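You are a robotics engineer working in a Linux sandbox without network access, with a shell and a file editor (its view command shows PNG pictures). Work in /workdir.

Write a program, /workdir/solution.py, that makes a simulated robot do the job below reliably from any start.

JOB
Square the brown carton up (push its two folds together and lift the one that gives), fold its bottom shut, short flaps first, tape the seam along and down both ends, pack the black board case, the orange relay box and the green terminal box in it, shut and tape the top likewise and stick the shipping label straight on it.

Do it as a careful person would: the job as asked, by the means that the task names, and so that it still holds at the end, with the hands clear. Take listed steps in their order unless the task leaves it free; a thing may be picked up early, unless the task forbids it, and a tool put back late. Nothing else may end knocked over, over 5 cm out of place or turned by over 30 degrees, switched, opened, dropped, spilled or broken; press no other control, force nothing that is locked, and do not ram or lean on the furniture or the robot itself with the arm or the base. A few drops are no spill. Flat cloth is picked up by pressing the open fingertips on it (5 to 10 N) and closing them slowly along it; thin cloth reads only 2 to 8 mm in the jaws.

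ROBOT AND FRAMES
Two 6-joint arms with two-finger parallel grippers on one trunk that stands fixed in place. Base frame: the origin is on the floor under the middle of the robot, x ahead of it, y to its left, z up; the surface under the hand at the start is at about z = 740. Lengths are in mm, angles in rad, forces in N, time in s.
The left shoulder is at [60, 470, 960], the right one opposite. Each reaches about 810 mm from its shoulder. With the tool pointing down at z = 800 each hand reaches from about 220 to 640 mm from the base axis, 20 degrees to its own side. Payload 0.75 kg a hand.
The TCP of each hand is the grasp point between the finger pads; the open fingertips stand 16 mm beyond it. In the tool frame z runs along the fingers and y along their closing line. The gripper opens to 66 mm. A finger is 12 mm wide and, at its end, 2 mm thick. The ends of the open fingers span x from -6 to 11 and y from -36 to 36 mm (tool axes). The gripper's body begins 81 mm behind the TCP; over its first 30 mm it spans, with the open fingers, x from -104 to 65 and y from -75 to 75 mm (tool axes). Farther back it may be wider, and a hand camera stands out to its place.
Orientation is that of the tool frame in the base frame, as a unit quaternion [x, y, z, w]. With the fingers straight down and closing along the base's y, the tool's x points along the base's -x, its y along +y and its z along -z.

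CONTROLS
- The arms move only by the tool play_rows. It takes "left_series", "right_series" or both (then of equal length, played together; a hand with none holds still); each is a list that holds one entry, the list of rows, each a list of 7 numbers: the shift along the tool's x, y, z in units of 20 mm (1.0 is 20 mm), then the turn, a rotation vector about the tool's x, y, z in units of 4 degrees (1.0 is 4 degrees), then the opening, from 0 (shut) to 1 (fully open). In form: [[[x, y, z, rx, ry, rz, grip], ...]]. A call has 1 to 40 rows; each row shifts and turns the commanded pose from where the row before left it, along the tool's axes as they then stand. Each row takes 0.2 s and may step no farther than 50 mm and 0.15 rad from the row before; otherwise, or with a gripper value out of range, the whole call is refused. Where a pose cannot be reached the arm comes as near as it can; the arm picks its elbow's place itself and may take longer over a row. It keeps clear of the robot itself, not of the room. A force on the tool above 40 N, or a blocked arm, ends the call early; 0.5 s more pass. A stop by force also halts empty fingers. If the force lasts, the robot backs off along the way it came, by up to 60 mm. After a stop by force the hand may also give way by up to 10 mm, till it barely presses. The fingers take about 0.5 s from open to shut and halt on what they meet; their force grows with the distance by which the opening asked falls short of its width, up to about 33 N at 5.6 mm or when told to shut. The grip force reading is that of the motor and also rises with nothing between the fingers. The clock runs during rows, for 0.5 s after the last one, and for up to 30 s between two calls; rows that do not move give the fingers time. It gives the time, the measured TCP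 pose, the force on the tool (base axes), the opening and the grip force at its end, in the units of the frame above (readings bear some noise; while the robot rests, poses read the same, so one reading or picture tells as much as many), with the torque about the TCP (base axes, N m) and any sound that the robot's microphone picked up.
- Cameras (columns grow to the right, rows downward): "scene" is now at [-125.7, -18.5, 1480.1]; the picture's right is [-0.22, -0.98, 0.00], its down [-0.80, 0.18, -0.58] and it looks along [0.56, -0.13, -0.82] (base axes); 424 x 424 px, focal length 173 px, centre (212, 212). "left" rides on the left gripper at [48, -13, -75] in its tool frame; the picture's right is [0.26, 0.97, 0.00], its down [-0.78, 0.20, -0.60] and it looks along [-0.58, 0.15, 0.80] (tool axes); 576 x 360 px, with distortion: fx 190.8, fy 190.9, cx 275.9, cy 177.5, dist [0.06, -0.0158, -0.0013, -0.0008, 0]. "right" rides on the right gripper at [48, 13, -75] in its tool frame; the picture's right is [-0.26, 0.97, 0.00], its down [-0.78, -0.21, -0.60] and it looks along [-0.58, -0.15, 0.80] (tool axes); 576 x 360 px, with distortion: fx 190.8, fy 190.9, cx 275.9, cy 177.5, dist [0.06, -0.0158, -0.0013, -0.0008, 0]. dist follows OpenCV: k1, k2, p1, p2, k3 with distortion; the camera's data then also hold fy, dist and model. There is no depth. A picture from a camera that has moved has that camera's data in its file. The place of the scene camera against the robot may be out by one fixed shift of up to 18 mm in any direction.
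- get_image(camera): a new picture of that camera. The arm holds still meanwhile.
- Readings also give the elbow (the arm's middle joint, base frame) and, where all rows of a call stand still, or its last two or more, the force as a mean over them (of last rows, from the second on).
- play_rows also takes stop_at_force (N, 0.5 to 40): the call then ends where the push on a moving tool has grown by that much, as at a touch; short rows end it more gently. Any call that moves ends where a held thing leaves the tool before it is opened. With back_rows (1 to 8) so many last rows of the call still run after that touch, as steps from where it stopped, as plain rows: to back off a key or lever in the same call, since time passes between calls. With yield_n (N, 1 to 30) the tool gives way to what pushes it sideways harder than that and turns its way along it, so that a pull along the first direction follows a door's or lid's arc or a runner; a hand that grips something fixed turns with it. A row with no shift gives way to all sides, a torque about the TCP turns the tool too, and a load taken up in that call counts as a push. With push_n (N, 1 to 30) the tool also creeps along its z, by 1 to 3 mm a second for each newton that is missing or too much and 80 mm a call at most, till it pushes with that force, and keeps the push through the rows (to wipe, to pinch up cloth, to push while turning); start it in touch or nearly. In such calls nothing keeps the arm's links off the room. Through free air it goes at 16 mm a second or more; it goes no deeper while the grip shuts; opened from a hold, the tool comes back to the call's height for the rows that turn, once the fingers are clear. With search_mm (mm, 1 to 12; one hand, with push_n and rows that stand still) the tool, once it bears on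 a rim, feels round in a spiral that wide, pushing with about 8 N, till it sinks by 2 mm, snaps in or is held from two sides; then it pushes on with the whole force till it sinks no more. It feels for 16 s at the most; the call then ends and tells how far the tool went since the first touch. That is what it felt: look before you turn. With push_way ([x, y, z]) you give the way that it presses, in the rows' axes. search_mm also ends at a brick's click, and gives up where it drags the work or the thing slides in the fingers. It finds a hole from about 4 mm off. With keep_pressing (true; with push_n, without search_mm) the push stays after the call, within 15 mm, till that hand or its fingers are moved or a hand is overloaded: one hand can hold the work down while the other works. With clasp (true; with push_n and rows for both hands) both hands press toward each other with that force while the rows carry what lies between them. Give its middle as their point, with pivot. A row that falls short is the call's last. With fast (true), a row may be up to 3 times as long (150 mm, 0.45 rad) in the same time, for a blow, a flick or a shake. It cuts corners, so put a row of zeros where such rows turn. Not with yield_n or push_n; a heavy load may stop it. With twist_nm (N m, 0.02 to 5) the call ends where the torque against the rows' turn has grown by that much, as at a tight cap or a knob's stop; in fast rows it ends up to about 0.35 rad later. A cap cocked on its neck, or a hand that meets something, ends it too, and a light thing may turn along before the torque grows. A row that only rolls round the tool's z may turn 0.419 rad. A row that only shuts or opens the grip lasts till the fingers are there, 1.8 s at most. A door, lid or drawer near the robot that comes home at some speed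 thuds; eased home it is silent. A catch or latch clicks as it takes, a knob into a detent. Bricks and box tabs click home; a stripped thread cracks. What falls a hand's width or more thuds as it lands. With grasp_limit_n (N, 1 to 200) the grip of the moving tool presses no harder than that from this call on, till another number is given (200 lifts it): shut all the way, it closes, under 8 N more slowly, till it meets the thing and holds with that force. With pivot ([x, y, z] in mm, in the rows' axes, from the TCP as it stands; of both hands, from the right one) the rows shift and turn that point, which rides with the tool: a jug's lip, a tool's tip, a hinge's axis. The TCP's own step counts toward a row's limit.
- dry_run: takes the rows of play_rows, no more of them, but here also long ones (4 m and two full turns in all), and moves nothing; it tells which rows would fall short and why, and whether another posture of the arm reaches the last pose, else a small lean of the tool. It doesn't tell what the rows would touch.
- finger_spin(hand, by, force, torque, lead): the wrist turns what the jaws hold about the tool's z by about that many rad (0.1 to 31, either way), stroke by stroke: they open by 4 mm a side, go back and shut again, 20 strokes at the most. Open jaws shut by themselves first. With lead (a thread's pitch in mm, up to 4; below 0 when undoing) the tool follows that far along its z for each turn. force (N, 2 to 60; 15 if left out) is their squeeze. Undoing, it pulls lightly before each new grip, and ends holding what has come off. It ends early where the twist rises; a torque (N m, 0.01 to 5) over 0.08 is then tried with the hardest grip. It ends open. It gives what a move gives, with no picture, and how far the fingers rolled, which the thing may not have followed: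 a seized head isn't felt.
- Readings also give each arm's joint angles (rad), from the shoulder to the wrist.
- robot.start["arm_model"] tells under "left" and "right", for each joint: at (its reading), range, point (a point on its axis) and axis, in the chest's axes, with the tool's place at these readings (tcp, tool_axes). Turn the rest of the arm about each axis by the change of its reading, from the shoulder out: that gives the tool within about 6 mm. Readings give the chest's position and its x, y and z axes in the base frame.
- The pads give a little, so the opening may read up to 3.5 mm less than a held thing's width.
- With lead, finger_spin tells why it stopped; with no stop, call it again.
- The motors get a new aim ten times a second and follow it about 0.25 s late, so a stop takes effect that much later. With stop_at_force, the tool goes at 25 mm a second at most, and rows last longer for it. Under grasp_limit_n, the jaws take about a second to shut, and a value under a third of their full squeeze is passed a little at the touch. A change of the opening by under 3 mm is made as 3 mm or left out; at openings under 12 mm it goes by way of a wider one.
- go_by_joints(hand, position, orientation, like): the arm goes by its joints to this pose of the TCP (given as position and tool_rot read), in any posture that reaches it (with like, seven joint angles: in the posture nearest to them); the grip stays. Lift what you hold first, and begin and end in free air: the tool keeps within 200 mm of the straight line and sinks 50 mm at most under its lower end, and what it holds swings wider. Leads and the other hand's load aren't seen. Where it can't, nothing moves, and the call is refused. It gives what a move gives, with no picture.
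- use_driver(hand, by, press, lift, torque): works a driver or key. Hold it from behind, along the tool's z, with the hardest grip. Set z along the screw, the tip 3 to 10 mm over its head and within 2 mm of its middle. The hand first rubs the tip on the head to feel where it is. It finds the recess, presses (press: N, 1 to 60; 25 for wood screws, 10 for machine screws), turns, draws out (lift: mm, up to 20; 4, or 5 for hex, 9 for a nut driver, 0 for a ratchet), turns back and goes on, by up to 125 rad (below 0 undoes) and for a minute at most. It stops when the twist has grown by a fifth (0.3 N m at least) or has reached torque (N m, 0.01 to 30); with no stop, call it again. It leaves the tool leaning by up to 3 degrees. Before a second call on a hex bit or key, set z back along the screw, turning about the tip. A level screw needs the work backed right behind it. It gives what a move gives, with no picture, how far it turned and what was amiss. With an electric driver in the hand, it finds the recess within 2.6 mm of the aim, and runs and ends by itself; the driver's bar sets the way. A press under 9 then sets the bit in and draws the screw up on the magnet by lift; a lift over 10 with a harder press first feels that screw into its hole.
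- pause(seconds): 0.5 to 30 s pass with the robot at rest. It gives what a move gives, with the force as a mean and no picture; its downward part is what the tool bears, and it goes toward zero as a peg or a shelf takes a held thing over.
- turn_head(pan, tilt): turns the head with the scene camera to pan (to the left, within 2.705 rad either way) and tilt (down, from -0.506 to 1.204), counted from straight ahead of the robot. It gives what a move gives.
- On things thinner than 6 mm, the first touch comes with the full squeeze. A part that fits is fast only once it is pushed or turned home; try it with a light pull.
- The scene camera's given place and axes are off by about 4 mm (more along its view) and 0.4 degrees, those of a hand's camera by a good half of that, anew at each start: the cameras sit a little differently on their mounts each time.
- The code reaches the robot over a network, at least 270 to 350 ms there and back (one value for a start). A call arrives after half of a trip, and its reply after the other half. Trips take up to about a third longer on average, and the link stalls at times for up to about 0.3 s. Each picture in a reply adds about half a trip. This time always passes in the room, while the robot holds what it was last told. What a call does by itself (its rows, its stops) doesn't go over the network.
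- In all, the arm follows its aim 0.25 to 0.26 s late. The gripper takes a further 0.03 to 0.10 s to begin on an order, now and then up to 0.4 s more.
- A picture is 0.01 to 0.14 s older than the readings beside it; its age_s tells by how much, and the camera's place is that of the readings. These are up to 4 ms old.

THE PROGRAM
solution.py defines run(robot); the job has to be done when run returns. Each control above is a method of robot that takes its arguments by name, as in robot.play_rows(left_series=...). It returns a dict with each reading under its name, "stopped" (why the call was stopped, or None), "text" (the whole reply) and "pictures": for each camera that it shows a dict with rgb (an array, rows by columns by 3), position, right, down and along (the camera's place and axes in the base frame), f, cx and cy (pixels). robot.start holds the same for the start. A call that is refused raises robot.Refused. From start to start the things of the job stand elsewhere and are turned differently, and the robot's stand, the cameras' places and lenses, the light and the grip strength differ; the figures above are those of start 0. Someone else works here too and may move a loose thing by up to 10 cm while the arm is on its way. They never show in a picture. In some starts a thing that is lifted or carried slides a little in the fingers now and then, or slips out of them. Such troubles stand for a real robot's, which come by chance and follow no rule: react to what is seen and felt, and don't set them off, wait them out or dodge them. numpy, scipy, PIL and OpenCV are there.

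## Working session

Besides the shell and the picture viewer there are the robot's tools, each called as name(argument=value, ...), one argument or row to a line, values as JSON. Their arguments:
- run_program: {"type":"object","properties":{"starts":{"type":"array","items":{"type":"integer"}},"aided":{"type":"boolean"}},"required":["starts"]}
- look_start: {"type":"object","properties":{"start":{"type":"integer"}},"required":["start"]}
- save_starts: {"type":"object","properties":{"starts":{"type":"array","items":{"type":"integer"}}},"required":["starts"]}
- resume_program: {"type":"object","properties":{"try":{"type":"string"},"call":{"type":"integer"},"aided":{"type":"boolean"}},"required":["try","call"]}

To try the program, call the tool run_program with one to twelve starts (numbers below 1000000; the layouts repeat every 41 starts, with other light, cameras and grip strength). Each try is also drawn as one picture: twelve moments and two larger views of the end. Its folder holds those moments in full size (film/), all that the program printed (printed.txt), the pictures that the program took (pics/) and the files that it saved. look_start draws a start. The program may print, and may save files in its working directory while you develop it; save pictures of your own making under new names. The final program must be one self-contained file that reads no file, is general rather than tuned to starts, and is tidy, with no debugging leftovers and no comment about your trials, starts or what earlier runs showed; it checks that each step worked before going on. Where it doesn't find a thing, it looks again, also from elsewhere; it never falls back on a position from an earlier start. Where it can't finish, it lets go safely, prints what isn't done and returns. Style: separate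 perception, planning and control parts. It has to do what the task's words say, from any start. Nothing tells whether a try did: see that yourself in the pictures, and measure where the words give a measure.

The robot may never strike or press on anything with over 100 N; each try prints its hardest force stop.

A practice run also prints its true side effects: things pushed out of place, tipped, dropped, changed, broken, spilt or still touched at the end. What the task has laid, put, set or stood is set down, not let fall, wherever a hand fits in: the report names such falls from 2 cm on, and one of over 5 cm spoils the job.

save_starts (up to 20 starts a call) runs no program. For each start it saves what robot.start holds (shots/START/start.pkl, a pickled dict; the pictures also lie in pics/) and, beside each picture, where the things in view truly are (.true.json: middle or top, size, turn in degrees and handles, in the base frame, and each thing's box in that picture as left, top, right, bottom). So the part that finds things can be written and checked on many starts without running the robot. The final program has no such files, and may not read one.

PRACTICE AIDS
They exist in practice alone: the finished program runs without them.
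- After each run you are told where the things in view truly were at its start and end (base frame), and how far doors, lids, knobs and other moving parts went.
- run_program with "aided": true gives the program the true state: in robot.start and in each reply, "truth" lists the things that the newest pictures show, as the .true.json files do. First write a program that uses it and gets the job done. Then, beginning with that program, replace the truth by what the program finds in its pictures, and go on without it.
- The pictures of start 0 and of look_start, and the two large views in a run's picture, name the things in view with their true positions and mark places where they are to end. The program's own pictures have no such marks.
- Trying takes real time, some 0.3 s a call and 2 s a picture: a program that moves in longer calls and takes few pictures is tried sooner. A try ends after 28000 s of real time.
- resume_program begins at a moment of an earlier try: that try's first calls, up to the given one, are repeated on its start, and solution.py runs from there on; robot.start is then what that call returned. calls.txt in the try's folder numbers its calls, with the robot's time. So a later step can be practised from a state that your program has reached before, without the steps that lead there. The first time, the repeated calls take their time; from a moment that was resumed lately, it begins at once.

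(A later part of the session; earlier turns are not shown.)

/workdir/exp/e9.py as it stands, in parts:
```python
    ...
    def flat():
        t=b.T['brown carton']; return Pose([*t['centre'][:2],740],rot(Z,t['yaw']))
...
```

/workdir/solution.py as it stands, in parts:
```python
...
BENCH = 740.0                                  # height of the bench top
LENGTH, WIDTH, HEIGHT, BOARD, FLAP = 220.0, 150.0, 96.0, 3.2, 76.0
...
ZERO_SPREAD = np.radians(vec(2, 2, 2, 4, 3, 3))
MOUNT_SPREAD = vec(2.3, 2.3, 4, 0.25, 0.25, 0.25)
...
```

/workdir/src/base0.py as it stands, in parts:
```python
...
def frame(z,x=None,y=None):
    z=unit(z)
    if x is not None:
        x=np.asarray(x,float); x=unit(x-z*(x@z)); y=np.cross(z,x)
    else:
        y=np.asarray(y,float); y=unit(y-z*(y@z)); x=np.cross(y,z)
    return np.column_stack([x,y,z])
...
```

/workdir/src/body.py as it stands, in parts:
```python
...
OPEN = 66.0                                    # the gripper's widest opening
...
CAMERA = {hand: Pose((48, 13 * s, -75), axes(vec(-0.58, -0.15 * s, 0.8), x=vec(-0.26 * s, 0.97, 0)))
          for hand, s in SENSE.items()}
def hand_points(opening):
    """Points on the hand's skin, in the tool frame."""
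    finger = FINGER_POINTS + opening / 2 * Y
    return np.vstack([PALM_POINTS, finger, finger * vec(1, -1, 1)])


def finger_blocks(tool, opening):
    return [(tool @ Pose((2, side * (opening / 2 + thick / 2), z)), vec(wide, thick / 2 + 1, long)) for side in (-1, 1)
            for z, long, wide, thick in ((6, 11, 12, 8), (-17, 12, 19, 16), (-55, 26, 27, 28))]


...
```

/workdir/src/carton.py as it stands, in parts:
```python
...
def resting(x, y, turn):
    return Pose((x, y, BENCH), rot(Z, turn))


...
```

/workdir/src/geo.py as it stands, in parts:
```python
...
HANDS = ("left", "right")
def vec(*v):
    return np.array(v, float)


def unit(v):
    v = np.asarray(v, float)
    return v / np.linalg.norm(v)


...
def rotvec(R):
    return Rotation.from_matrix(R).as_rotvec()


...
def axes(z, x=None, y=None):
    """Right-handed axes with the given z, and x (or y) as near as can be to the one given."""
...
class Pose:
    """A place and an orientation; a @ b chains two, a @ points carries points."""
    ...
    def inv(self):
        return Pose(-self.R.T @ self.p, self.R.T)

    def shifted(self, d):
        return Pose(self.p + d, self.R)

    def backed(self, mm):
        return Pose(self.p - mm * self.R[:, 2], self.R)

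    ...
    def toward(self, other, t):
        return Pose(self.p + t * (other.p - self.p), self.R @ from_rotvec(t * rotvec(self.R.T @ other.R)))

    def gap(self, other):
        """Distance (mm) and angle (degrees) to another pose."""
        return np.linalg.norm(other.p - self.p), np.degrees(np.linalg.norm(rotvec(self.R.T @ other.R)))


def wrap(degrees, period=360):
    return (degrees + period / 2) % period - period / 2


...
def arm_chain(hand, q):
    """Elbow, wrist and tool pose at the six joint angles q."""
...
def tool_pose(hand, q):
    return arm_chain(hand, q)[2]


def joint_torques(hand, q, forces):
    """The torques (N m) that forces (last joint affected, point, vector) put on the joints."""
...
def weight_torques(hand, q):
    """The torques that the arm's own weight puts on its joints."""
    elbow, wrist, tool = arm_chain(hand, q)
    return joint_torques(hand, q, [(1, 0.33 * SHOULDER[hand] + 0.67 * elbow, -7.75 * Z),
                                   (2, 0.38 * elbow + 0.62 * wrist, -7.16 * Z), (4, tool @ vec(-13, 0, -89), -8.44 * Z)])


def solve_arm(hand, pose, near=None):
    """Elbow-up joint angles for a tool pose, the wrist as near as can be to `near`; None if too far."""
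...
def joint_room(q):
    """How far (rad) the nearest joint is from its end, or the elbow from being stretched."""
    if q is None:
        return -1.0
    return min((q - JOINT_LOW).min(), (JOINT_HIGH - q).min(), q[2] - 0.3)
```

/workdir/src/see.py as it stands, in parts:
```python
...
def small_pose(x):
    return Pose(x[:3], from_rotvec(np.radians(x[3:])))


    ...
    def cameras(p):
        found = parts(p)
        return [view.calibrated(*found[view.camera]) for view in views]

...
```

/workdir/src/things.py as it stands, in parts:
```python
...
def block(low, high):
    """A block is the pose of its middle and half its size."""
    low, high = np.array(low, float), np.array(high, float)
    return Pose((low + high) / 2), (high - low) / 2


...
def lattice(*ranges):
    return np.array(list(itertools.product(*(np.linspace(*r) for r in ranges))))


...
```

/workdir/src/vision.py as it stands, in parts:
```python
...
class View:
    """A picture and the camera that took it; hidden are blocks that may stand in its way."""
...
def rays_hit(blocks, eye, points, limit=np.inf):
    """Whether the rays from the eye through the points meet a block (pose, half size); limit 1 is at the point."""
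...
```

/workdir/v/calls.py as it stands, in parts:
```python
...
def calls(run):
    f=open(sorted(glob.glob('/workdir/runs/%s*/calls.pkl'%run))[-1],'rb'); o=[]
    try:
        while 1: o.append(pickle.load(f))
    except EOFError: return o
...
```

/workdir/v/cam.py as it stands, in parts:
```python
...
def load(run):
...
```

```bash
cd /workdir && for e in e29 e28 e27 e26 e25 e24 e23 e22 e21 e20; do echo "--- $e"; cat exp/$e.py; done | cut -c1-260; cat v/truth.py v/cam.py | head -40; sed -n 1,12p runs/057*/calls.txt; tail -2 runs/057*/calls.txt
```

```text
--- e29
exec(open('/workdir/exp/p1.py').read())
exec(open('/workdir/exp/turn.py').read())
def run(robot):
    b=Rig(robot); c,d,G=part1(b)
    c=level(true_carton(b,d),864); end=Pose((385,-150,790),rot(Z,-65))
    at=turn_ways(c,end); pre=at(0,0,0,30)
    for h in HANDS:
        room,path=follow(h,[pre[h][0]]+[at(u,15)[h][0] for u in np.linspace(0,1,13)])
        b.move(**{h:56}); b.travel(h,path[0],c.blocks()+HIGH,margin=20)
    b.settle(*HANDS); b.pic('left','right')
    def st(t): b.call('pause',seconds=.5); log(t,b.T['brown carton']['centre'],b.T['brown carton']['foot_top_z'],[(b.arms[h].force,felt(b.arms[h])) for h in HANDS])
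    def at(y,z,up,N,gap,op,t):
        P=c.pose@Pose((0,y,z+up),rot(X,180)); return {h:clasp(P@Pose(R=rot(X,20*(h=='left'))),-t,gap,N,op)[h] for h in HANDS}
    for y,z,op,t in ((0,5,66,24),(0,5,66,17)):
        log('TRY',y,z,op,t); N=12
        b.move(**at(y,z,0,0,15,op,t)); b.move(**at(y,z,0,0,0,op,t),pace=6); b.move(**at(y,z,0,N,0,op,t)); b.move(**at(y,z,15,N,0,op,t),pace=3); st('15'); b.pic('scene'); b.move(**at(y,z,0,N,0,op,t),pace=4); b.move(**at(y,z,0,0,15,op,t))
        c=level(true_carton(b,d),864)
    def turn(u,up,push=10,gap=0):
        a=np.radians(180*u); P=(c.pose@Pose(R=rot(X,180))).toward(end@Pose(R=rot(X,180)),u)@Pose(R=rot(X,180*u))
        P.p[2]=740+up+(124 if u<.5 else 49.6)*abs(np.cos(a))+78.2*np.sin(a)
        return {h:clasp(P@Pose(-5*Z,rot(X,20*(h=='left'))),np.interp(u,[0,.5,1],[-10,0,32]),gap,push,66)[h] for h in HANDS}
    at=turn
    b.move(**at(0,0,0,15)); b.move(**at(0,0,0),pace=6); b.move(**at(0,0)); b.move(**at(0,15),pace=6); b.pic('scene')
    for us in np.linspace(0,1,21)[1:].reshape(5,4): b.move(**ways([at(u,15) for u in us]),pace=10,turn=3); b.pic('scene')
    b.move(**at(1,0),pace=4); b.move(**at(1,0,0)); b.move(**at(1,0,0,30),pace=8); b.pic('scene','left','right')
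    true_carton(b,d,True)
--- e28
exec(open('/workdir/exp/p1.py').read())
exec(open('/workdir/exp/turn.py').read())
def run(robot):
    b=Rig(robot); c,d,G=part1(b)
    c=level(true_carton(b,d),864)
    turn_over(b,c,Pose((385,-150,790),rot(Z,-65)))
    true_carton(b,d,True)
--- e27
exec(open('/workdir/exp/sq.py').read())
exec(open('/workdir/exp/gun.py').read())
SPOT=Pose((380,-150,864),rot(Z,-65))
def part1(b):
    p=calibrate(b); b.swing(left=[PARK],right=[PARK])
    d=np.r_[p[:2]-b.T['brown carton']['centre'][:2],0]; s17=p[0]>400
    square(b,Pose((*p[:2],740),rot(Z,p[2])),pics=True,top=143 if s17 else 135,hold=0 if s17 else 3)
    B=truebox(b,d); standup2(b,B,(385,-118,-81),85,False)
    c=level(true_carton(b,d),864); c=c.at(c.pose.shifted(c.pose.R[:,0]*9)); M=SPOT.shifted(vec(5,-8,0))@c.pose.inv(); P=b.right.target
    b.move(right=[P.shifted(20*Z),(M@P).shifted(20*Z),(M@P).shifted(4*Z)],pace=6,turn=2)
    if dry(b): globals()["true_carton"]=lambda *a,**k:Carton(SPOT.shifted(vec(5,-8,0)))
    c=level(true_carton(b,d),864); c=c.at(c.pose.shifted(c.pose.R[:,0]*9))
    c=shut_flaps(b,c,d)
    t=b.T['blue tape gun']; G=Pose(t['centre'],rot(Z,t['yaw'])).shifted(d)
    take_gun(b,G,d,c.blocks()+HIGH)
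    tape(b,c,d,864)
    c=level(true_carton(b,d),864); blocks=c.blocks()+HIGH+gun_blocks(b.right.target@HELD.inv())
    b.move(left=66); peek(b,'left',c.pose@np.array([(-113,0,50),(-113,0,-50)]),c.pose@vec(-230,0,60),blocks)
    b.move(right=roller_at(c,GRIP,-330,60,90))
    put_gun(b,G,d)
    peek(b,'right',c.pose@np.array([(113,0,50),(113,0,-50)]),c.pose@vec(240,0,60),c.blocks()+HIGH)
    return c,d,G
def run(robot):
    b=Rig(robot); part1(b)
--- e26
exec(open('/workdir/exp/sq.py').read())
exec(open('/workdir/exp/gun.py').read())
def run(robot):
    b=Rig(robot); p=calibrate(b); b.swing(left=[PARK],right=[PARK])
    d=np.r_[p[:2]-b.T['brown carton']['centre'][:2],0]; s17=p[0]>400
    square(b,Pose((*p[:2],740),rot(Z,p[2])),pics=True,top=143 if s17 else 135,hold=0 if s17 else 3)
    B=truebox(b,d); end=standup2(b,B,(385,-118,-81),85,False)
    c=level(true_carton(b,d),864); c=c.at(c.pose.shifted(c.pose.R[:,0]*9)); M=Pose((385,-140,864),rot(Z,-70))@c.pose.inv(); P=b.right.target
    b.move(right=[P.shifted(20*Z),(M@P).shifted(20*Z),M@P],pace=6,turn=2)
    if dry(b):
        globals()["true_carton"]=lambda *a,**k:Carton(Pose((385,-140,864),rot(Z,-70)))
    c=level(true_carton(b,d),864); c=c.at(c.pose.shifted(c.pose.R[:,0]*9))
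    c=shut_flaps(b,c,d)
    t=b.T['blue tape gun']; G=Pose(t['centre'],rot(Z,t['yaw'])).shifted(d)
    blocks=c.blocks()+HIGH
    take_gun(b,G,d,blocks)
    w=tape_ways(c,HELD)
    b.move(right=[gun_at(vec(540,-600,840),rot(Z,140)@X,25)@HELD]+w['near']); b.settle('right'); b.pic('scene'); H=inhand(b,d,HELD,c); b.pic('left')
    globals().update(HELD=GRIP,ROLLER=vec(141,-50,0)); H=inhand(b,d,GRIP,c); b.move(right=roller_at(c,H,-145,-60,90)); b.settle('right')
    H=tape_first(b,c,d,H)
    b.pic('left','scene')
    if not dry(b) and b.right.pose.gap(b.right.target)[0]>18: return
    b.move(left=(b.left.target.backed(15),0*Z),pace=8); b.move(left=b.left.target.backed(60)); b.pic('left')
    c=level(true_carton(b,d),864)
    S=steady(c,-95,62,58,42,0); room,path=follow('left',[S.shifted(30*Z),S]); log(room,np.degrees(path[0]))
    b.move(left=0); b.travel('left',path[0],c.blocks()+gun_blocks(b.right.target@H.inv())+HIGH,margin=20); b.settle('left')
    b.move(left=S,pace=6); b.move(left=-15*Z); b.pic('left')
    H=tape_rest(b,c,d,H)
    u=-c.pose.R[:,0]; T=c.pose@(49.6*Z); W=lambda s,z,P:gun_at(T+s*u+z*Z,u,P)@H
    b.move(right=[W(200,50,80),W(100,70,85)]); b.pic('left')
    b.move(left=(b.left.target.backed(15),0*Z),pace=8); b.move(left=b.left.target.backed(60))
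    b.move(right=[W(0,90,90),W(-200,60,90)]); b.pic('scene')
    c=level(true_carton(b,d),864); blocks=c.blocks()+HIGH+gun_blocks(b.right.target@HELD.inv())
    b.move(left=66); peek(b,'left',c.pose@np.array([(-113,0,50),(-113,0,-50)]),c.pose@vec(-230,0,60),blocks)
    b.move(right=W(-330,60,90))
    b.travel('left',PARK,HIGH)
    put_gun(b,G,d)
    peek(b,'right',c.pose@np.array([(113,0,50),(113,0,-50)]),c.pose@vec(240,0,60),c.blocks()+HIGH)
--- e25
exec(open('/workdir/exp/sq.py').read())
exec(open('/workdir/exp/gun.py').read())
def run(robot):
    b=Rig(robot); p=calibrate(b); b.swing(left=[PARK],right=[PARK])
    d=np.r_[p[:2]-b.T['brown carton']['centre'][:2],0]; s17=p[0]>400
    square(b,Pose((*p[:2],740),rot(Z,p[2])),pics=True,top=143 if s17 else 135,hold=0 if s17 else 3)
    B=truebox(b,d); end=standup2(b,B,(385,-118,-81),85,False)
    c=level(true_carton(b,d),864); c=c.at(c.pose.shifted(c.pose.R[:,0]*9)); M=Pose((385,-140,864),rot(Z,-70))@c.pose.inv(); P=b.right.target
    b.move(right=[P.shifted(20*Z),(M@P).shifted(20*Z),M@P],pace=6,turn=2)
    if dry(b):
        globals()["true_carton"]=lambda *a,**k:Carton(Pose((385,-140,864),rot(Z,-70)))
    c=level(true_carton(b,d),864); c=c.at(c.pose.shifted(c.pose.R[:,0]*9))
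    c=shut_flaps(b,c,d)
    t=b.T['blue tape gun']; G=Pose(t['centre'],rot(Z,t['yaw'])).shifted(d)
    blocks=c.blocks()+HIGH
    take_gun(b,G,d,blocks)
    w=tape_ways(c,HELD)
    b.move(right=[gun_at(vec(540,-600,840),rot(Z,140)@X,25)@HELD]+w['near']); b.settle('right'); b.pic('scene'); H=inhand(b,d,HELD,c); b.pic('left')
    u=-c.pose.R[:,0]; T=c.pose@(49.6*Z); W=lambda s,z,P:gun_at(T+s*u+z*Z,u,P)@H
    for off in (6,11,16,21):
        log('off',off); b.move(right=[(W(-140,-56,92),GW),(W(-126+off,-56,92),GW+4*u)],pace=6); b.move(right=W(-126+off,-26,92),pace=5); inhand(b,d,H,c); log(b.last['right_ft_torque'])
        b.move(right=(W(-190,-26,92),GW),pace=8)
        if 'rip' in b.last['text']: b.move(right=W(-250,-26,92),pace=8); break
    b.move(right=W(-150,-60,92)); H=inhand(b,d,H,c)
    w=tape_ways(c,H)
    for k in ('touch','up','corner','half'):
        for x in w[k]: b.move(right=x,pace=6,turn=3); inhand(b,d,H,c)
    b.pic('left','scene')
    if not dry(b) and b.right.pose.gap(b.right.target)[0]>18: return
    b.move(left=(b.left.target.backed(15),0*Z),pace=8); b.move(left=b.left.target.backed(60)); b.pic('left')
    c=level(true_carton(b,d),864)
    S=steady(c,-95,62,58,42,0); room,path=follow('left',[S.shifted(30*Z),S]); log(room,np.degrees(path[0]))
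    b.move(left=0); b.travel('left',path[0],c.blocks()+gun_blocks(b.right.target@H.inv())+HIGH,margin=20); b.settle('left')
    b.move(left=S,pace=6); b.move(left=-15*Z); b.pic('left')
    w=tape_ways(c,H)
    for k in ('rest','over','down'):
        for x in w[k]: b.move(right=x,pace=6,turn=3); inhand(b,d,H,c); log(b.last['right_ft_torque'])
        b.pic('left')
    b.pic('scene')
    for x in w['cut']: b.move(right=x,pace=8,turn=3); inhand(b,d,H,c); b.pic('left')
    u=-c.pose.R[:,0]; T=c.pose@(49.6*Z); W=lambda s,z,P:gun_at(T+s*u+z*Z,u,P)@H
    b.move(right=[W(200,50,80),W(100,70,85)]); b.pic('left')
    b.move(left=(b.left.target.backed(15),0*Z),pace=8); b.move(left=b.left.target.backed(60))
    b.move(right=[W(0,90,90),W(-200,60,90)]); b.pic('scene')
    c=level(true_carton(b,d),864); blocks=c.blocks()+HIGH+gun_blocks(b.right.target@HELD.inv())
    b.move(left=66); peek(b,'left',c.pose@np.array([(-113,0,50),(-113,0,-50)]),c.pose@vec(-230,0,60),blocks)
    b.move(right=W(-330,60,90))
    b.travel('left',PARK,HIGH)
    put_gun(b,G,d)
    peek(b,'right',c.pose@np.array([(113,0,50),(113,0,-50)]),c.pose@vec(240,0,60),c.blocks()+HIGH)
--- e24
exec(open('/workdir/exp/sq.py').read())
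exec(open('/workdir/exp/gun.py').read())
def run(robot):
    b=Rig(robot); p=calibrate(b); b.swing(left=[PARK],right=[PARK])
    d=np.r_[p[:2]-b.T['brown carton']['centre'][:2],0]; s17=p[0]>400
    square(b,Pose((*p[:2],740),rot(Z,p[2])),pics=True,top=143 if s17 else 135,hold=0 if s17 else 3)
    B=truebox(b,d); end=standup2(b,B,(385,-118,-81),85,False)
    c=level(true_carton(b,d),864); c=c.at(c.pose.shifted(c.pose.R[:,0]*9)); M=Pose((385,-140,864),rot(Z,-70))@c.pose.inv(); P=b.right.target
    b.move(right=[P.shifted(20*Z),(M@P).shifted(20*Z),M@P],pace=6,turn=2)
    if dry(b):
        globals()["true_carton"]=lambda *a,**k:Carton(Pose((385,-140,864),rot(Z,-70)))
    c=level(true_carton(b,d),864); c=c.at(c.pose.shifted(c.pose.R[:,0]*9))
    c=shut_flaps(b,c,d)
    t=b.T['blue tape gun']; G=Pose(t['centre'],rot(Z,t['yaw'])).shifted(d)
    blocks=c.blocks()+HIGH
    take_gun(b,G,d,blocks)
    w=tape_ways(c,HELD)
    b.move(right=[gun_at(vec(540,-600,840),rot(Z,140)@X,25)@HELD]+w['near']); b.settle('right'); b.pic('scene'); H=inhand(b,d,HELD,c); b.pic('left')
    w=tape_ways(c,H)
    for k in ('touch','up','corner','half'):
        for x in w[k]: b.move(right=x,pace=6,turn=3); inhand(b,d,H,c)
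    b.pic('left','scene')
    if not dry(b) and b.right.pose.gap(b.right.target)[0]>18: return
    b.move(left=(b.left.target.backed(15),0*Z),pace=8); b.move(left=b.left.target.backed(60)); b.pic('left')
    c=level(true_carton(b,d),864)
    S=steady(c,-95,62,58,42,0); room,path=follow('left',[S.shifted(30*Z),S]); log(room,np.degrees(path[0]))
    b.move(left=0); b.travel('left',path[0],c.blocks()+gun_blocks(b.right.target@H.inv())+HIGH,margin=20); b.settle('left')
    b.move(left=S,pace=6); b.move(left=-15*Z); b.pic('left')
    w=tape_ways(c,H)
    for k in ('rest','over','down'):
        for x in w[k]: b.move(right=x,pace=6,turn=3); inhand(b,d,H,c)
        b.pic('left')
    b.pic('scene')
    for x in w['cut']: b.move(right=x,pace=8,turn=3); inhand(b,d,H,c); b.pic('left')
    u=-c.pose.R[:,0]; T=c.pose@(49.6*Z); W=lambda s,z,P:gun_at(T+s*u+z*Z,u,P)@H
    b.move(right=[W(200,50,80),W(100,70,85)]); b.pic('left')
    b.move(left=(b.left.target.backed(15),0*Z),pace=8); b.move(left=b.left.target.backed(60))
    b.move(right=[W(0,90,90),W(-200,60,90)]); b.pic('scene')
    c=level(true_carton(b,d),864); blocks=c.blocks()+HIGH+gun_blocks(b.right.target@HELD.inv())
    b.move(left=66); peek(b,'left',c.pose@np.array([(-113,0,50),(-113,0,-50)]),c.pose@vec(-230,0,60),blocks)
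    b.move(right=W(-330,60,90))
    b.travel('left',PARK,HIGH)
    put_gun(b,G,d)
    peek(b,'right',c.pose@np.array([(113,0,50),(113,0,-50)]),c.pose@vec(240,0,60),c.blocks()+HIGH)
--- e23
exec(open('/workdir/exp/sq.py').read())
exec(open('/workdir/exp/gun.py').read())
def run(robot):
    b=Rig(robot); p=calibrate(b); b.swing(left=[PARK],right=[PARK])
    d=np.r_[p[:2]-b.T['brown carton']['centre'][:2],0]; s17=p[0]>400
    square(b,Pose((*p[:2],740),rot(Z,p[2])),pics=True,top=143 if s17 else 135,hold=0 if s17 else 3)
    B=truebox(b,d); standup2(b,B,(385,-118,-81),85,False)
    c=level(true_carton(b,d),864); c=c.at(c.pose.shifted(c.pose.R[:,0]*9))
    c=shut_flaps(b,c,d)
    t=b.T['blue tape gun']; G=Pose(t['centre'],rot(Z,t['yaw'])).shifted(d)
    blocks=c.blocks()+HIGH
    for eye,at in (((100,-50,150),(135,-40,10)),((60,50,120),(135,-40,10))):
        try: b.move(right=66); b.travel('right',look_pose('right',G@vec(*eye),G@vec(*at),-X if eye[0]<150 else -Z),blocks,rest=1); b.pic('right',tag='head')
        except Trouble as e: log(e)
    take_gun(b,G,d,blocks)
    u=-c.pose.R[:,0]; T=c.pose@(49.6*Z)
    W=lambda s,z,P,H=HELD:gun_at(T+s*u+z*Z,u,P)@H
    way=[gun_at(vec(540,-600,840),rot(Z,140)@X,25)@HELD,W(-200,-20,90),W(-150,-55,100)]
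    log(follow('right',[b.right.target]+way,b.right.goal)[0])
    b.move(right=way); b.settle('right'); b.pic('scene'); H=inhand(b,d,GRIP,c); b.pic('left')
    v=c.pose.R[:,1]
    for y,P,off,f in ((-48,85,6,4),(0,85,20,6),(48,85,34,8)):
        V=lambda s,z:W(s,z,P,H).shifted(y*v)
        b.move(right=(V(-150,-80),GW)); b.settle('right'); inhand(b,d,H,c)
        b.move(right=V(-129,-80),pace=5); b.move(right=(V(-129+off,-80),GW+f*u),pace=4,rest=2); inhand(b,d,H,c); log(b.last['right_finger_force'],b.last['right_ft_torque'])
        for z in (-60,-40,-20): b.move(right=V(-129+off,z),pace=6); inhand(b,d,H,c)
        b.move(right=(V(-150,-20),GW),pace=6); inhand(b,d,H,c)
        for s in (-190,-240): b.move(right=V(s,-20),pace=10); inhand(b,d,H,c); b.pic('scene')
    put_gun(b,G,d)
    peek(b,'right',c.pose@np.array([(113,0,50),(113,0,-50)]),c.pose@vec(240,0,60),c.blocks()+HIGH)
--- e22
exec(open('/workdir/exp/sq.py').read())
exec(open('/workdir/exp/gun.py').read())
def run(robot):
    b=Rig(robot); p=calibrate(b); b.swing(left=[PARK],right=[PARK])
    d=np.r_[p[:2]-b.T['brown carton']['centre'][:2],0]; s17=p[0]>400
    square(b,Pose((*p[:2],740),rot(Z,p[2])),pics=True,top=143 if s17 else 135,hold=0 if s17 else 3)
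    B=truebox(b,d); standup2(b,B,(385,-118,-81),85,False)
    c=level(true_carton(b,d),864); c=c.at(c.pose.shifted(c.pose.R[:,0]*9))
    c=shut_flaps(b,c,d)
    t=b.T['blue tape gun']; G=Pose(t['centre'],rot(Z,t['yaw'])).shifted(d)
    blocks=c.blocks()+HIGH
    for eye,at in (((100,-50,150),(135,-40,10)),((60,50,120),(135,-40,10))):
        try: b.move(right=66); b.travel('right',look_pose('right',G@vec(*eye),G@vec(*at),-X if eye[0]<150 else -Z),blocks,rest=1); b.pic('right',tag='head')
        except Trouble as e: log(e)
    take_gun(b,G,d,blocks)
    u=-c.pose.R[:,0]; T=c.pose@(49.6*Z)
    W=lambda s,z,P,H=HELD:gun_at(T+s*u+z*Z,u,P)@H
    way=[gun_at(vec(540,-600,840),rot(Z,140)@X,25)@HELD,W(-200,-20,90),W(-150,-55,100)]
    log(follow('right',[b.right.target]+way,b.right.goal)[0])
    b.move(right=way); b.settle('right'); b.pic('scene'); H=inhand(b,d,GRIP,c); b.pic('left')
    b.move(right=W(-128,-55,100,H),pace=5); inhand(b,d,H,c)
    b.move(right=(W(-125,-55,100,H),GW+3*u),pace=5,rest=2); inhand(b,d,H,c); b.pic('left','scene')
    b.move(right=W(-125,-25,100,H),pace=5); inhand(b,d,H,c)
    b.move(right=W(-125,0,100,H),pace=5); inhand(b,d,H,c); b.pic('scene')
    b.move(right=[(W(-121,8,100,H),GW+2*u-3*Z),(W(-113,12,98,H),GW-8*Z),W(-90,12,92,H)],pace=5); inhand(b,d,H,c); b.pic('left')
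    b.move(right=W(-50,12,82,H),pace=6); inhand(b,d,H,c); b.pic('left')
    b.move(right=W(-10,12,75,H),pace=6); inhand(b,d,H,c); b.pic('left','scene')
    b.move(right=[(W(-35,13,90,H),GW-10*Z),(W(-25,13,105,H),GW-12*Z+4*u)],pace=6,turn=3); inhand(b,d,H,c)
    b.move(right=W(5,13,105,H),pace=6); inhand(b,d,H,c)
    b.move(left=(b.left.target.backed(15),0*Z),pace=8); b.move(left=b.left.target.backed(60)); b.pic('left')
    seam=c.pose@np.array([(x,0,50) for x in (-110,0,110)])
    gb=lambda ss:blocks+sum([gun_blocks(W(*x)@H.inv())+arm_blocks('right',solve_arm('right',W(*x),b.right.goal)) for x in ss],[])
    peek(b,'left',seam,c.pose@vec(-10,170,160),gb([(5,13,105),(100,13,105)]))
    for s in (50,100): b.move(right=W(s,13,105,H),pace=6); inhand(b,d,H,c)
    b.pic('left')
    peek(b,'left',c.pose@np.array([(-125,0,50),(-125,0,-20),(-60,0,50)]),c.pose@vec(-160,150,70),gb([(100,13,105),(120,10,70),(125,0,45),(125,-60,45),(160,-60,75)]))
    def corner(a,P,N): n=np.cos(np.radians(a))*Z+np.sin(np.radians(a))*u; t=np.cross(np.cross(Z,u),n); return (gun_at(T+112*u+13*n,u,P)@H,GW-N*n+3*t)
    b.move(right=[corner(0,100,9),corner(30,80,6),corner(60,60,4),corner(90,45,2)],pace=6,turn=3); inhand(b,d,H,c); b.pic('left')
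    for z in (-20,-40,-60): b.move(right=W(124,z,45,H),pace=5); inhand(b,d,H,c)
    b.pic('left')
    for P in (55,65,75): b.move(right=(W(126+(P-45)*.5,-60,P,H),GW-3*Z),pace=5,turn=3); inhand(b,d,H,c); b.pic('left')
    b.move(right=W(160,-60,75,H),pace=5); inhand(b,d,H,c); b.pic('left','scene')
    log(np.degrees(b.right.q))
    b.move(right=[(b.right.pose.shifted(vec(-20,0,40)),GW),W(130,60,70),W(0,90,90),W(-200,60,90)]); b.pic('scene')
    c=level(true_carton(b,d),864); blocks=c.blocks()+HIGH+gun_blocks(b.right.target@HELD.inv())
    peek(b,'left',c.pose@np.array([(-113,0,50),(-113,0,-50)]),c.pose@vec(-230,0,60),blocks)
    b.move(right=W(-330,60,90))
    peek(b,'left',c.pose@np.array([(113,0,50),(-113,0,50)]),c.pose@vec(0,0,200),blocks)
    b.travel('left',PARK,HIGH)
    put_gun(b,G,d)
    peek(b,'right',c.pose@np.array([(113,0,50),(113,0,-50)]),c.pose@vec(240,0,60),c.blocks()+HIGH)
--- e21
exec(open('/workdir/exp/sq.py').read())
def run(robot):
    b=Rig(robot); p=calibrate(b); b.swing(left=[PARK],right=[PARK])
    d=np.r_[p[:2]-b.T['brown carton']['centre'][:2],0]; s17=p[0]>400
    square(b,Pose((*p[:2],740),rot(Z,p[2])),pics=True,top=143 if s17 else 135,hold=0 if s17 else 3)
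    B=truebox(b,d); standup2(b,B,(385,-118,-81),85,False)
    c=level(true_carton(b,d),864); c=c.at(c.pose.shifted(c.pose.R[:,0]*9))
    c=shut_flaps(b,c,d)
--- e20
exec(open('/workdir/exp/sq.py').read())
def run(robot):
    b=Rig(robot); p=calibrate(b); b.swing(left=[PARK],right=[PARK])
    d=np.r_[p[:2]-b.T['brown carton']['centre'][:2],0]; s17=p[0]>400
    square(b,Pose((*p[:2],740),rot(Z,p[2])),pics=True,top=143 if s17 else 135,hold=0 if s17 else 3)
    B=truebox(b,d); standup2(b,B,(375,-140,-90),85,False)
    b.move(right=b.right.target.shifted(6*Z))
    c=level(true_carton(b,d),864); c=c.at(c.pose.shifted(c.pose.R[:,0]*9))
    c=shut_flaps(b,c,d)
import json,glob
def truth(s):
    d={}
    for f in glob.glob(f'/workdir/shots/{s}/pics/*.true.json'):
        j=json.load(open(f))
        for t in (j if isinstance(j,list) else j['things']): d[t['name']]=t
    return d
import sys; sys.path.insert(0,'/workdir/src')
from geo import *
import pickle
np.set_printoptions(precision=1,suppress=True,linewidth=200)
def campose(p): return Pose(p['position'],np.column_stack([p['right'],p['down'],p['along']]))
def K(p): return np.array([[p['f'],0,p['cx']],[0,p.get('fy',p['f']),p['cy']],[0,0,1.]])
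def proj(p,P,C=None):
    C=C or campose(p); c=C.inv()@np.asarray(P,float).reshape(-1,3)
    return cv2.projectPoints(c,np.zeros(3),np.zeros(3),K(p),np.array(p.get('dist',np.zeros(5)),float))[0].reshape(-1,2)
def ortho(p,F,xr,yr,s,C=None):
    """resample picture on the plane z=0 of frame F; x to the right, y up"""
    xs=np.arange(xr[0],xr[1],1/s); ys=np.arange(yr[1],yr[0],-1/s); gx,gy=np.meshgrid(xs,ys)
    uv=proj(p,F@np.stack([gx,gy,0*gx],-1).reshape(-1,3),C).reshape(*gx.shape,2).astype(np.float32)
    return cv2.remap(p['rgb'],uv[...,0],uv[...,1],cv2.INTER_CUBIC)
def grid(im,xr,yr,s,st=20):
    im=im.copy(); o=im.copy()
    for x in range(-1000,1000,st):
        if xr[0]<=x<xr[1]: cv2.line(o,(int((x-xr[0])*s),0),(int((x-xr[0])*s),im.shape[0]),(255,0,0),1); cv2.putText(im,str(x),(int((x-xr[0])*s)+2,12),0,.4,(255,0,255),1)
        if yr[0]<x<=yr[1]: cv2.line(o,(0,int((yr[1]-x)*s)),(im.shape[1],int((yr[1]-x)*s)),(255,0,0),1); cv2.putText(im,str(x),(2,int((yr[1]-x)*s)-2),0,.4,(255,0,255),1)
    return cv2.addWeighted(im,.7,o,.3,0)
def save(im,n='v/a.png'): cv2.imwrite(n,im[:,:,::-1])
import glob
def load(run):
    d=sorted(glob.glob('/workdir/runs/*'),key=lambda s:int(s.split('/')[-1].split('_')[0]))[-1] if run=='last' else sorted(glob.glob(f'/workdir/runs/{run}*'))[-1]
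    out=[]
    try: return pickle.load(open(d+'/rec.pkl','rb'))
    except FileNotFoundError: f=open(d+'/recs.pkl','rb')
    try:
        while 1: out.append(pickle.load(f))
    except EOFError: return out
1 4.5 s play_rows
2 10.2 s play_rows
3 14.3 s play_rows
4 16.8 s play_rows
5 18.7 s play_rows
6 20.2 s play_rows
7 21.6 s play_rows
8 23.0 s play_rows
9 24.9 s play_rows
10 27.3 s play_rows
11 29.0 s play_rows
12 30.6 s play_rows
478 1176.9 s get_image
479 1177.4 s get_image
```

```bash
cd /workdir && cat > src/plan.py <<'EOF'
# ---------------------------------------------------------------- planning: room for the arms
FURNITURE = [block((200, -1500, 600), (1100, 600, BENCH)), block((-200, -640, 770), (180, 640, 835))]      # bench, robot's stand
PARK = vec(-0.1, -0.55, 1.5, 0, 1.5, 0)        # a posture that leaves the bench in the scene camera's view
JOINT_PACE = vec(16, 16, 14, 9, 9, 8)          # rows per rad
WRISTS = vec(0, 0, 0, 0, 1, 0), vec(0, 0, 0, np.pi, -1, np.pi)     # bent the usual way, and the other way


class Trouble(Exception):
    """Something did not work."""


def choose(options, merit, enough):
    """The first option whose merit is enough, else the one with the most; and that merit."""
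    best = None, -np.inf
    for option in options:
        best = max(best, (option, merit(option)), key=lambda pair: pair[1])
        if best[1] >= enough:
            break
    return best


def distances(points, blocks):
    """How far each point is from each block; below zero inside it."""
    R, p, half = (np.array(part) for part in zip(*((pose.R, pose.p, half) for pose, half in blocks)))
    beyond = np.abs((points[None] - p[:, None]) @ R) - half[:, None]
    return np.linalg.norm(np.maximum(beyond, 0), axis=2) + np.minimum(beyond.max(2), 0)


def clearances(hand, q, skin, blocks):
    """How far each block is from the forearm and from the skin, which are points in the tool frame."""
    elbow, wrist, tool = arm_chain(hand, q)
    points = np.vstack([tool @ skin, np.linspace(elbow, wrist, 7)])
    return (distances(points, blocks) - np.r_[np.zeros(len(skin)), np.full(7, 38.0)]).min(1)


def between(a, b, mm, degrees):
    """Poses from just after a up to b, no farther apart than that."""
    count = int(np.max(vec(*a.gap(b)) / (mm, degrees))) + 1
    return [a.toward(b, k / count) for k in range(1, count + 1)]


def posture(hand, pose, wrist=WRISTS[0]):
    """The joint angles for a pose with the wrist bent that way, or None."""
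    q = solve_arm(hand, pose, wrist)
    if q is not None:
        if q[4] * wrist[4] < 0:
            q[3:] = q[3] + np.pi, -q[4], q[5] + np.pi
        q[[3, 5]] = wrap(q[[3, 5]], 2 * np.pi)
    return q


def ease(q):
    """How far (rad) a posture is from the joints' ends and from a straight wrist."""
    return -1.0 if q is None else min(joint_room(q), abs(q[4]) - 0.1)


def follow(hand, poses):
    """Joint angles along a list of poses, with the wrist bent the usual way if that will do; and their least ease."""
    fine = [pose for a, b in zip(poses, poses[1:]) for pose in between(a, b, 40, 8)]

    def path(wrist):
        qs = [posture(hand, poses[0], wrist)]
        for pose in fine:
            if ease(qs[-1]) > 0:
                qs.append(solve_arm(hand, pose, qs[-1]))
        return qs

    return choose(map(path, WRISTS), lambda qs: min(map(ease, qs)), 0.15)


def find_route(hand, start, end, skin, blocks, margin=25.0):
    """Joint angles to go through from start to end, clear of the blocks; nearer only close to either end."""
    near = [(clearances(hand, q, skin, blocks) - 3, tool_pose(hand, q).p) for q in (start, end)]
    random = np.random.default_rng(1)

    def clear(a, b):
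        for q in random.permutation(np.linspace(a, b, int(np.abs((b - a) * JOINT_PACE).max() * 1.5) + 2)):
            need = np.minimum(*(least + 0.1 * np.linalg.norm(tool_pose(hand, q).p - p) for least, p in near))
            if (clearances(hand, q, skin, blocks) < np.minimum(need, margin)).any():
                return False
        return True

    def nearby(q, spread):
        for _ in range(30):
            pose = tool_pose(hand, q + random.normal(size=6) * random.uniform(0, spread)).backed(random.uniform(0, 100))
            via = solve_arm(hand, pose.shifted(random.uniform(0, 200) * Z), q)
            if ease(via) > 0.15 and via[4] * end[4] > 0:
                return via
        return q

    def length(way):
        return np.linalg.norm(np.diff([start] + way, axis=0) * JOINT_PACE, axis=1).sum()

    if clear(start, end):
        return [end]
    ways = [[nearby(start + random.uniform() * (end - start), 0.3), end] for _ in range(80)]
    ways += [[nearby(start, 0.2), nearby(end, 0.2), end] for _ in range(250)]
    ways += [[nearby(start, 0.1), PARK * vec(1, 1, 1, 1, np.sign(end[4]), 1), nearby(end, 0.1), end] for _ in range(60)]
    for way in sorted(ways, key=length):
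        if all(clear(a, b) for a, b in zip([start] + way, way)):
            return way
    raise Trouble(f"there is no clear way for the {hand} arm")


def in_sight(hand, tool, points, opening=OPEN):
    """Which points a hand's camera sees past its own fingers."""
    camera = tool @ CAMERA[hand]
    c = camera.inv() @ points
    framed = (np.abs(c[:, 0]) < 1.2 * c[:, 2]) & (np.abs(c[:, 1]) < 0.8 * c[:, 2])
    return framed & ~rays_hit(finger_blocks(tool, opening), camera.p, points, 1)


def viewpoint(hand, start, points, eye, blocks):
    """A posture, clear of the blocks, whose camera shows the points from near that eye; None if there is none."""
    random, best = np.random.default_rng(3), (np.inf, None)
    for spread in np.linspace(0, 110, 1500):
        offset = random.normal(size=3) * spread
        sight = unit(points.mean(0) - eye - offset) + random.normal(size=3) * 0.25
        tool = Pose(eye + offset, axes(sight, x=random.normal(size=3))) @ CAMERA[hand].inv()
        q = posture(hand, tool)
        cost = np.linalg.norm(offset) + 2 * np.abs((q - start) * JOINT_PACE).max() if ease(q) > 0.15 else np.inf
        if cost < best[0]:
            cost += 400 * (1 - in_sight(hand, tool, points).mean())
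            if cost < best[0] and clearances(hand, q, hand_points(OPEN), blocks).min() > 30:
                best = (cost, q)
    return best[1]


def calibration_postures(hand, flat, blocks, count=8):
    """A tour of postures from which the flat carton tells most about the joints' zeros and the camera's mount."""
    base = resting(*flat.place) @ Pose(WIDTH / 2 * X)
    rim = base @ np.vstack([lattice((-185, 185, 7), (-124, 124, 2), (8, 8, 1)), lattice((-185, 185, 2), (-80, 80, 4), (8, 8, 1))])
    across = np.array([base.R[:, 1]] * 14 + [base.R[:, 0]] * 8)
    random, options = np.random.default_rng(2), []

    def information(q, seen):
        def pixels(x, points):
            camera = tool_pose(hand, q + x[:6] * ZERO_SPREAD) @ CAMERA[hand] @ small_pose(x[6:] * MOUNT_SPREAD)
            c = camera.inv() @ points[seen]
            return 190 * c[:, :2] / c[:, 2:]

        at = pixels(np.zeros(12), rim)
        normal = pixels(np.zeros(12), rim + across) - at
        normal /= np.linalg.norm(normal, axis=1)[:, None]
        slopes = np.array([((pixels(1e-3 * e, rim) - at) * normal).sum(1) for e in np.eye(12)]) / 1e-3
        return slopes @ slopes.T

    for _ in range(8000):
        eye = base.p + random.uniform((-220, -300, 170), (150, 420, 380))
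        sight = base.p + random.normal(size=3) * vec(50, 50, 0) - eye
        tool = Pose(eye, axes(sight, x=random.normal(size=3))) @ CAMERA[hand].inv()
        q = posture(hand, tool)
        if len(options) < 150 and ease(q) > 0.25 and abs(q[3]) < 2 and abs(q[5]) < 2.5:
            seen = in_sight(hand, tool, rim)
            if seen.sum() >= 13 and clearances(hand, q, hand_points(OPEN), blocks).min() > 50:
                options.append((q, information(q, seen)))
    if len(options) < count:
        raise Trouble(f"the {hand} hand cannot look at the carton")
    known, chosen, tour = np.eye(12), [], [PARK]
    for _ in range(count):
        q, gain = options.pop(int(np.argmax([np.linalg.slogdet(known + gain)[1] for _, gain in options])))
        known, chosen = known + gain, chosen + [q]
    while chosen:
        tour.append(chosen.pop(int(np.argmin([np.abs((q - tour[-1]) * JOINT_PACE).max() for q in chosen]))))
    return tour[1:]


def waypoints(way, pose=None, opening=None, push=None):
    """A hand's part of a stage, spelt out as (pose, opening, push); what a waypoint leaves out stays as it was."""
    spelt = []
    for point in [] if way is None else way if isinstance(way, list) else [way]:
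        for item in point if isinstance(point, tuple) else (point,):
            if isinstance(item, Pose):
                pose = item
            elif np.ndim(item):
                push = item
            else:
                opening = float(np.clip(item, 0, OPEN))
        spelt.append((pose, opening, push))
    return spelt


def course(plan, hand):
    """The poses that a plan takes a hand through, each with its opening."""
    spelt = [(None, OPEN, None)]
    for stage in plan:
        spelt += waypoints(stage.get(hand), *spelt[-1])
    return [(pose, opening) for pose, opening, _ in spelt if pose is not None]


def follow_plan(hand, plan):
    return follow(hand, [pose for pose, _ in course(plan, hand)])


def ease_of(plan):
    return min(follow_plan(hand, plan)[1] for hand in HANDS if course(plan, hand))


def sweep(plan, load=np.zeros((0, 3))):
    """The points that the hands pass in a plan, with a load in the right one."""
    cloud = []
    for hand in HANDS:
        way = course(plan, hand)
        for (a, _), (b, opening) in zip(way[:1] + way, way):
            skin = np.vstack([hand_points(opening)] + [load] * (hand == "right"))
            cloud += [pose @ skin for pose in between(a, b, 30, 12)]
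    return np.vstack(cloud)
EOF
cat > src/control.py <<'EOF'
# ---------------------------------------------------------------- control: the soft arms
SAG = np.radians(vec(0, 0.15, 0.125, 0.42, 0.1, 0))         # rad a joint gives per N m of the arm's weight
DRAG = np.radians(vec(0.09, 0.15, 0.35, 0.18, 0.2, 0.22))   # rad a joint trails its aim, by friction
LOAD_DRAG = np.radians(vec(0, 0.088, 0, 0, 0, 0))           # and that much more per N m
GIVE = np.radians(vec(0.75, 0.22, 0.14, 0.55, 0.3, 0))      # rad a joint gives per N m of a push


class Arm:
    """One arm: where it truly is, and what must be commanded to bring it to a true pose."""

    def __init__(self, hand, reading):
        self.hand = hand
        self.zero = np.zeros(6)        # the true joint angles less the read ones
        self.trim = np.zeros(6)        # the learnt rest of the tracking error
        self.read(reading)
        self.opening = min(OPEN, self.gap)
        self.stand()

    def read(self, reading):
        self.q_read = np.delete(np.array(reading[self.hand + "_joint angles"], float), 2)
        self.gap = reading[self.hand + "_finger_gap"]

    def stand(self):
        """Take the place where the arm stands for its goal; what the robot aims at is then only roughly known."""
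        self.goal, self.push = self.q, NO_PUSH
        self.heading = np.zeros(6)     # the way each joint last went
        self.aim, self.exact = tool_pose(self.hand, self.q_read), False

    def calibrate(self, zero):
        self.goal, self.zero = self.goal + zero - self.zero, zero

    @property
    def q(self):
        return self.q_read + self.zero

    @property
    def pose(self):
        return tool_pose(self.hand, self.q)

    @property
    def target(self):
        return tool_pose(self.hand, self.goal)

    def holds(self, width):
        return max(width / 3, width - 5) < self.gap < width + 5

    def command(self, q, push):
        """Take q as the next goal, pushing with that force there, and give the pose to command for it."""
        self.heading = np.clip(self.heading + (q - self.goal) / np.radians(0.15), -1, 1)
        self.goal, self.push = q, push
        torques = weight_torques(self.hand, q)
        lead = (DRAG + LOAD_DRAG * np.abs(torques)) * self.heading - SAG * torques - self.trim
        lead += GIVE * joint_torques(self.hand, q, [(5, self.target @ (12 * Z), push)])
        return tool_pose(self.hand, q - self.zero + lead)

    def learn(self):
        """Take the present miss into the trim, so that the next command makes it good."""
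        miss = self.q - self.goal
        large = np.abs(miss) > np.radians(0.07)
        self.trim = np.clip(self.trim + miss * large, -0.06, 0.06)
        self.heading = np.where(large, -np.sign(miss), self.heading)


class Rig:
    """Both arms and the cameras."""

    def __init__(self, robot):
        self.robot = robot
        self.arms = {hand: Arm(hand, robot.start) for hand in HANDS}
        self.mounts = dict.fromkeys(HANDS + ("scene",), Pose())     # a camera's true pose in the frame given for it

    def call(self, name, **arguments):
        try:
            reply = getattr(self.robot, name)(**arguments)
        except self.robot.Refused as refusal:
            raise Trouble(f"{name} was refused: {refusal}") from None
        if "left_position" in reply:
            for arm in self.arms.values():
                arm.read(reply)
        if reply.get("stopped") or "short by" in reply["text"]:
            for hand, arm in self.arms.items():
                if hand + "_series" in arguments or arguments.get("hand") == hand:
                    arm.stand()
            raise Trouble(f"a move ended early: {reply.get('stopped') or 'it was out of reach'}")
        return reply

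    def look(self, camera):
        return View(self.call("get_image", camera=camera)["pictures"][camera], self.mounts[camera], self.arms.get(camera))

    def play(self, paths, rest=0):
        """Run equally long lists of (joint angles, opening, push), easing into the end, and rest for some rows."""
        aims = [[(self.arms[hand].command(q, push), opening) for q, opening, push in path] for hand, path in paths.items()]
        arms, steps, rows = [self.arms[hand] for hand in paths], list(zip(*aims)), {hand: [] for hand in paths}
        for step in steps:
            size = np.max([vec(*arm.aim.gap(pose)) / (48, 8.2) for arm, (pose, _) in zip(arms, step)])
            shares = [1 / left for left in range(int(size) + 1, 0, -1)]
            if step is steps[-1]:
                shares[-1:] = [0.55, 0.67] * int(size > 0.03) + [1] * (1 + rest)
            for arm, (pose, opening) in zip(arms, step):
                for share in shares:
                    via = arm.aim.toward(pose, share)
                    shift = arm.aim.inv() @ via
                    rows[arm.hand].append(np.r_[shift.p / 20, np.degrees(rotvec(shift.R)) / 4, opening / OPEN].round(9).tolist())
                    arm.aim, arm.opening = via, opening
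        for first in range(0, len(rows[arms[0].hand]), 40):
            self.call("play_rows", **{hand + "_series": [series[first:first + 40]] for hand, series in rows.items()})

    def move(self, left=None, right=None, pace=20, turn=5, rest=0, settle=False, holds=None):
        """Go in straight lines through waypoints, at most pace mm and turn degrees a row.

        A waypoint is a pose, an opening, a force to push with, or a tuple of these. Then the hands may settle;
        and holds is the width of what the right hand, or else the left one, has to have in its fingers."""
        ways, paths = {}, {}
        for arm, way in zip(self.arms.values(), (left, right)):
            if way is not None:
                now = (arm.target, arm.opening, arm.push)
                ways[arm.hand], paths[arm.hand] = [now] + waypoints(way, *now), [(arm.goal,)]
        for i in range(max(map(len, ways.values())) - 1):
            legs = {hand: (way[min(i, len(way) - 1)], way[min(i + 1, len(way) - 1)]) for hand, way in ways.items()}
            count = 1 + int(np.max([vec(*a[0].gap(b[0]), np.linalg.norm(b[2] - a[2])) / (pace, turn, 3)
                                    for a, b in legs.values()]) - 1e-3)
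            for hand, ((start, _, before), (end, opening, push)) in legs.items():
                for share in np.arange(1, count + 1) / count:
                    q = solve_arm(hand, start.toward(end, share), paths[hand][-1][0])
                    if joint_room(q) < 0:
                        raise Trouble(f"the {hand} arm cannot reach {end.p.round()}")
                    paths[hand].append((q, opening, before + share * (push - before)))
        self.play({hand: path[1:] for hand, path in paths.items()}, rest)
        if settle:
            self.settle(*ways)
        holder = self.arms[list(ways)[-1]]
        if holds and not holder.holds(holds):
            raise Trouble(f"the {holder.hand} fingers read {holder.gap:.0f} mm instead of {holds:.0f} mm")

    def settle(self, *hands):
        """Make good what the soft joints fall short of the goal; only in free air."""
        for _ in range(3):
            off = [arm for arm in map(self.arms.get, hands) if (vec(*arm.pose.gap(arm.target)) > (1.5, 0.75)).any()]
            for arm in off:
                arm.learn()
            if off:
                self.play({arm.hand: [(arm.goal, arm.opening, arm.push)] for arm in off})

    def swing(self, hand, way, rest=0):
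        """Go by the joints through a list of joint angles; rows cannot pass a straight wrist."""
        arm = self.arms[hand]
        arm.trim = np.zeros(6)
        self.play({hand: [(q, arm.opening, NO_PUSH) for a, b in zip([arm.goal] + way, way)
                          for q in np.linspace(a, b, int(np.abs((b - a) * JOINT_PACE).max()) + 2)[1:]]}, rest)

    def jump(self, hand, q):
        """Go to nearby joint angles by the robot's own way; after that, its aim is known exactly."""
        arm = self.arms[hand]
        moved = copy.copy(arm)
        aim = moved.command(q, NO_PUSH)
        self.call("go_by_joints", hand=hand, position=aim.p.tolist(), orientation=Rotation.from_matrix(aim.R).as_quat().tolist(),
                  like=np.insert(q - arm.zero, 2, 0).tolist())
        arm.goal, arm.heading, arm.push, arm.aim, arm.exact = q, moved.heading, NO_PUSH, aim, True
EOF
python3 - <<'EOF'
import pickle,glob
f=open(glob.glob('/workdir/runs/057*/calls.pkl')[0],'rb'); n=0
try:
    while 1:
        name,kw,r=pickle.load(f)
        if name=='go_by_joints' or n in(3,470,478,479): print(n,name,sorted(k for k in r if k not in('pictures','truth'))[:30],r.get('stopped'),repr(r['text'][:300]))
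        n+=1
except EOFError: pass
EOF
```

```text
3 play_rows ['chest axes', 'chest position', 'head pan, tilt', 'left_elbow', 'left_finger_force', 'left_finger_gap', 'left_ft_torque', 'left_joint angles', 'left_position', 'left_tool_rot', 'left_wrist_force', "right joints allow a turn about the tool's z of", 'right_elbow', 'right_finger_force', 'right_finger_gap', 'right_ft_torque', 'right_joint angles', 'right_position', 'right_tool_rot', 'right_wrist_force', 'stopped', 'text', 'time_s'] None 'time_s: 14.3\nleft_position: [429.6, -8.2, 830.7]\nleft_tool_rot: [-0.022, 0.972, -0.235, 0.004]\nleft_wrist_force: [-8.3, 8.0, 2.6]\nleft_ft_torque: [0.02, -0.14, 0.0]\nleft_finger_gap: 66.0\nleft_finger_force: 0.2\nleft_joint angles: [0.813, 0.799, 0.0, 1.175, 0.417, 0.841, 0.627]\nleft_elbow: [236.2, 283'
176 go_by_joints ['chest axes', 'chest position', 'head pan, tilt', 'left_elbow', 'left_finger_force', 'left_finger_gap', 'left_ft_torque', 'left_joint angles', 'left_position', 'left_tool_rot', 'left_wrist_force', 'right_elbow', 'right_finger_force', 'right_finger_gap', 'right_ft_torque', 'right_joint angles', 'right_position', 'right_tool_rot', 'right_wrist_force', 'stopped', 'text', 'time_s'] None 'time_s: 446.8\nleft_position: [323.0, -104.5, 999.1]\nleft_tool_rot: [-0.05, 0.872, -0.458, 0.168]\nleft_wrist_force: [-5.9, 10.0, -1.1]\nleft_ft_torque: [-0.16, -0.16, -0.01]\nleft_finger_gap: 0.0\nleft_finger_force: 22.3\nleft_joint angles: [1.133, 0.433, 0.0, 1.489, 0.126, 0.202, 1.138]\nleft_elbow: [135'
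354 go_by_joints ['chest axes', 'chest position', 'head pan, tilt', 'left_elbow', 'left_finger_force', 'left_finger_gap', 'left_ft_torque', 'left_joint angles', 'left_position', 'left_tool_rot', 'left_wrist_force', 'right_elbow', 'right_finger_force', 'right_finger_gap', 'right_ft_torque', 'right_joint angles', 'right_position', 'right_tool_rot', 'right_wrist_force', 'stopped', 'text', 'time_s'] None 'time_s: 856.6\nleft_position: [354.9, -109.1, 860.8]\nleft_tool_rot: [0.463, 0.795, -0.215, 0.329]\nleft_wrist_force: [-8.3, 11.1, 28.2]\nleft_ft_torque: [-0.07, 0.17, -0.14]\nleft_finger_gap: 66.0\nleft_finger_force: 0.0\nleft_joint angles: [1.098, 0.726, 0.0, 1.354, 0.026, 0.255, 0.019]\nleft_elbow: [171.'
417 go_by_joints ['chest axes', 'chest position', 'head pan, tilt', 'left_elbow', 'left_finger_force', 'left_finger_gap', 'left_ft_torque', 'left_joint angles', 'left_position', 'left_tool_rot', 'left_wrist_force', 'right_elbow', 'right_finger_force', 'right_finger_gap', 'right_ft_torque', 'right_joint angles', 'right_position', 'right_tool_rot', 'right_wrist_force', 'stopped', 'text', 'time_s'] None 'time_s: 1017.9\nleft_position: [302.2, -6.5, 900.9]\nleft_tool_rot: [0.124, 0.82, -0.545, 0.122]\nleft_wrist_force: [4.8, -6.0, -5.8]\nleft_ft_torque: [-0.12, -0.02, -0.22]\nleft_finger_gap: 66.0\nleft_finger_force: 0.1\nleft_joint angles: [0.904, 0.433, 0.0, 2.018, 2.161, 0.677, -1.332]\nleft_elbow: [171.0'
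428 go_by_joints ['chest axes', 'chest position', 'head pan, tilt', 'left_elbow', 'left_finger_force', 'left_finger_gap', 'left_ft_torque', 'left_joint angles', 'left_position', 'left_tool_rot', 'left_wrist_force', 'right_elbow', 'right_finger_force', 'right_finger_gap', 'right_ft_torque', 'right_joint angles', 'right_position', 'right_tool_rot', 'right_wrist_force', 'stopped', 'text', 'time_s'] None 'time_s: 1060.8\nleft_position: [417.2, 79.1, 836.3]\nleft_tool_rot: [-0.348, 0.87, -0.296, 0.186]\nleft_wrist_force: [-4.4, 7.2, 3.5]\nleft_ft_torque: [-0.13, 0.0, -0.16]\nleft_finger_gap: 24.1\nleft_finger_force: 0.0\nleft_joint angles: [0.895, 0.475, 0.0, 1.88, 2.054, -0.195, -0.468]\nleft_elbow: [178.9, '
470 get_image ['stopped', 'taken', 'text'] None 'taken'
478 get_image ['stopped', 'taken', 'text'] None 'taken'
479 get_image ['stopped', 'taken', 'text'] None 'taken'
```

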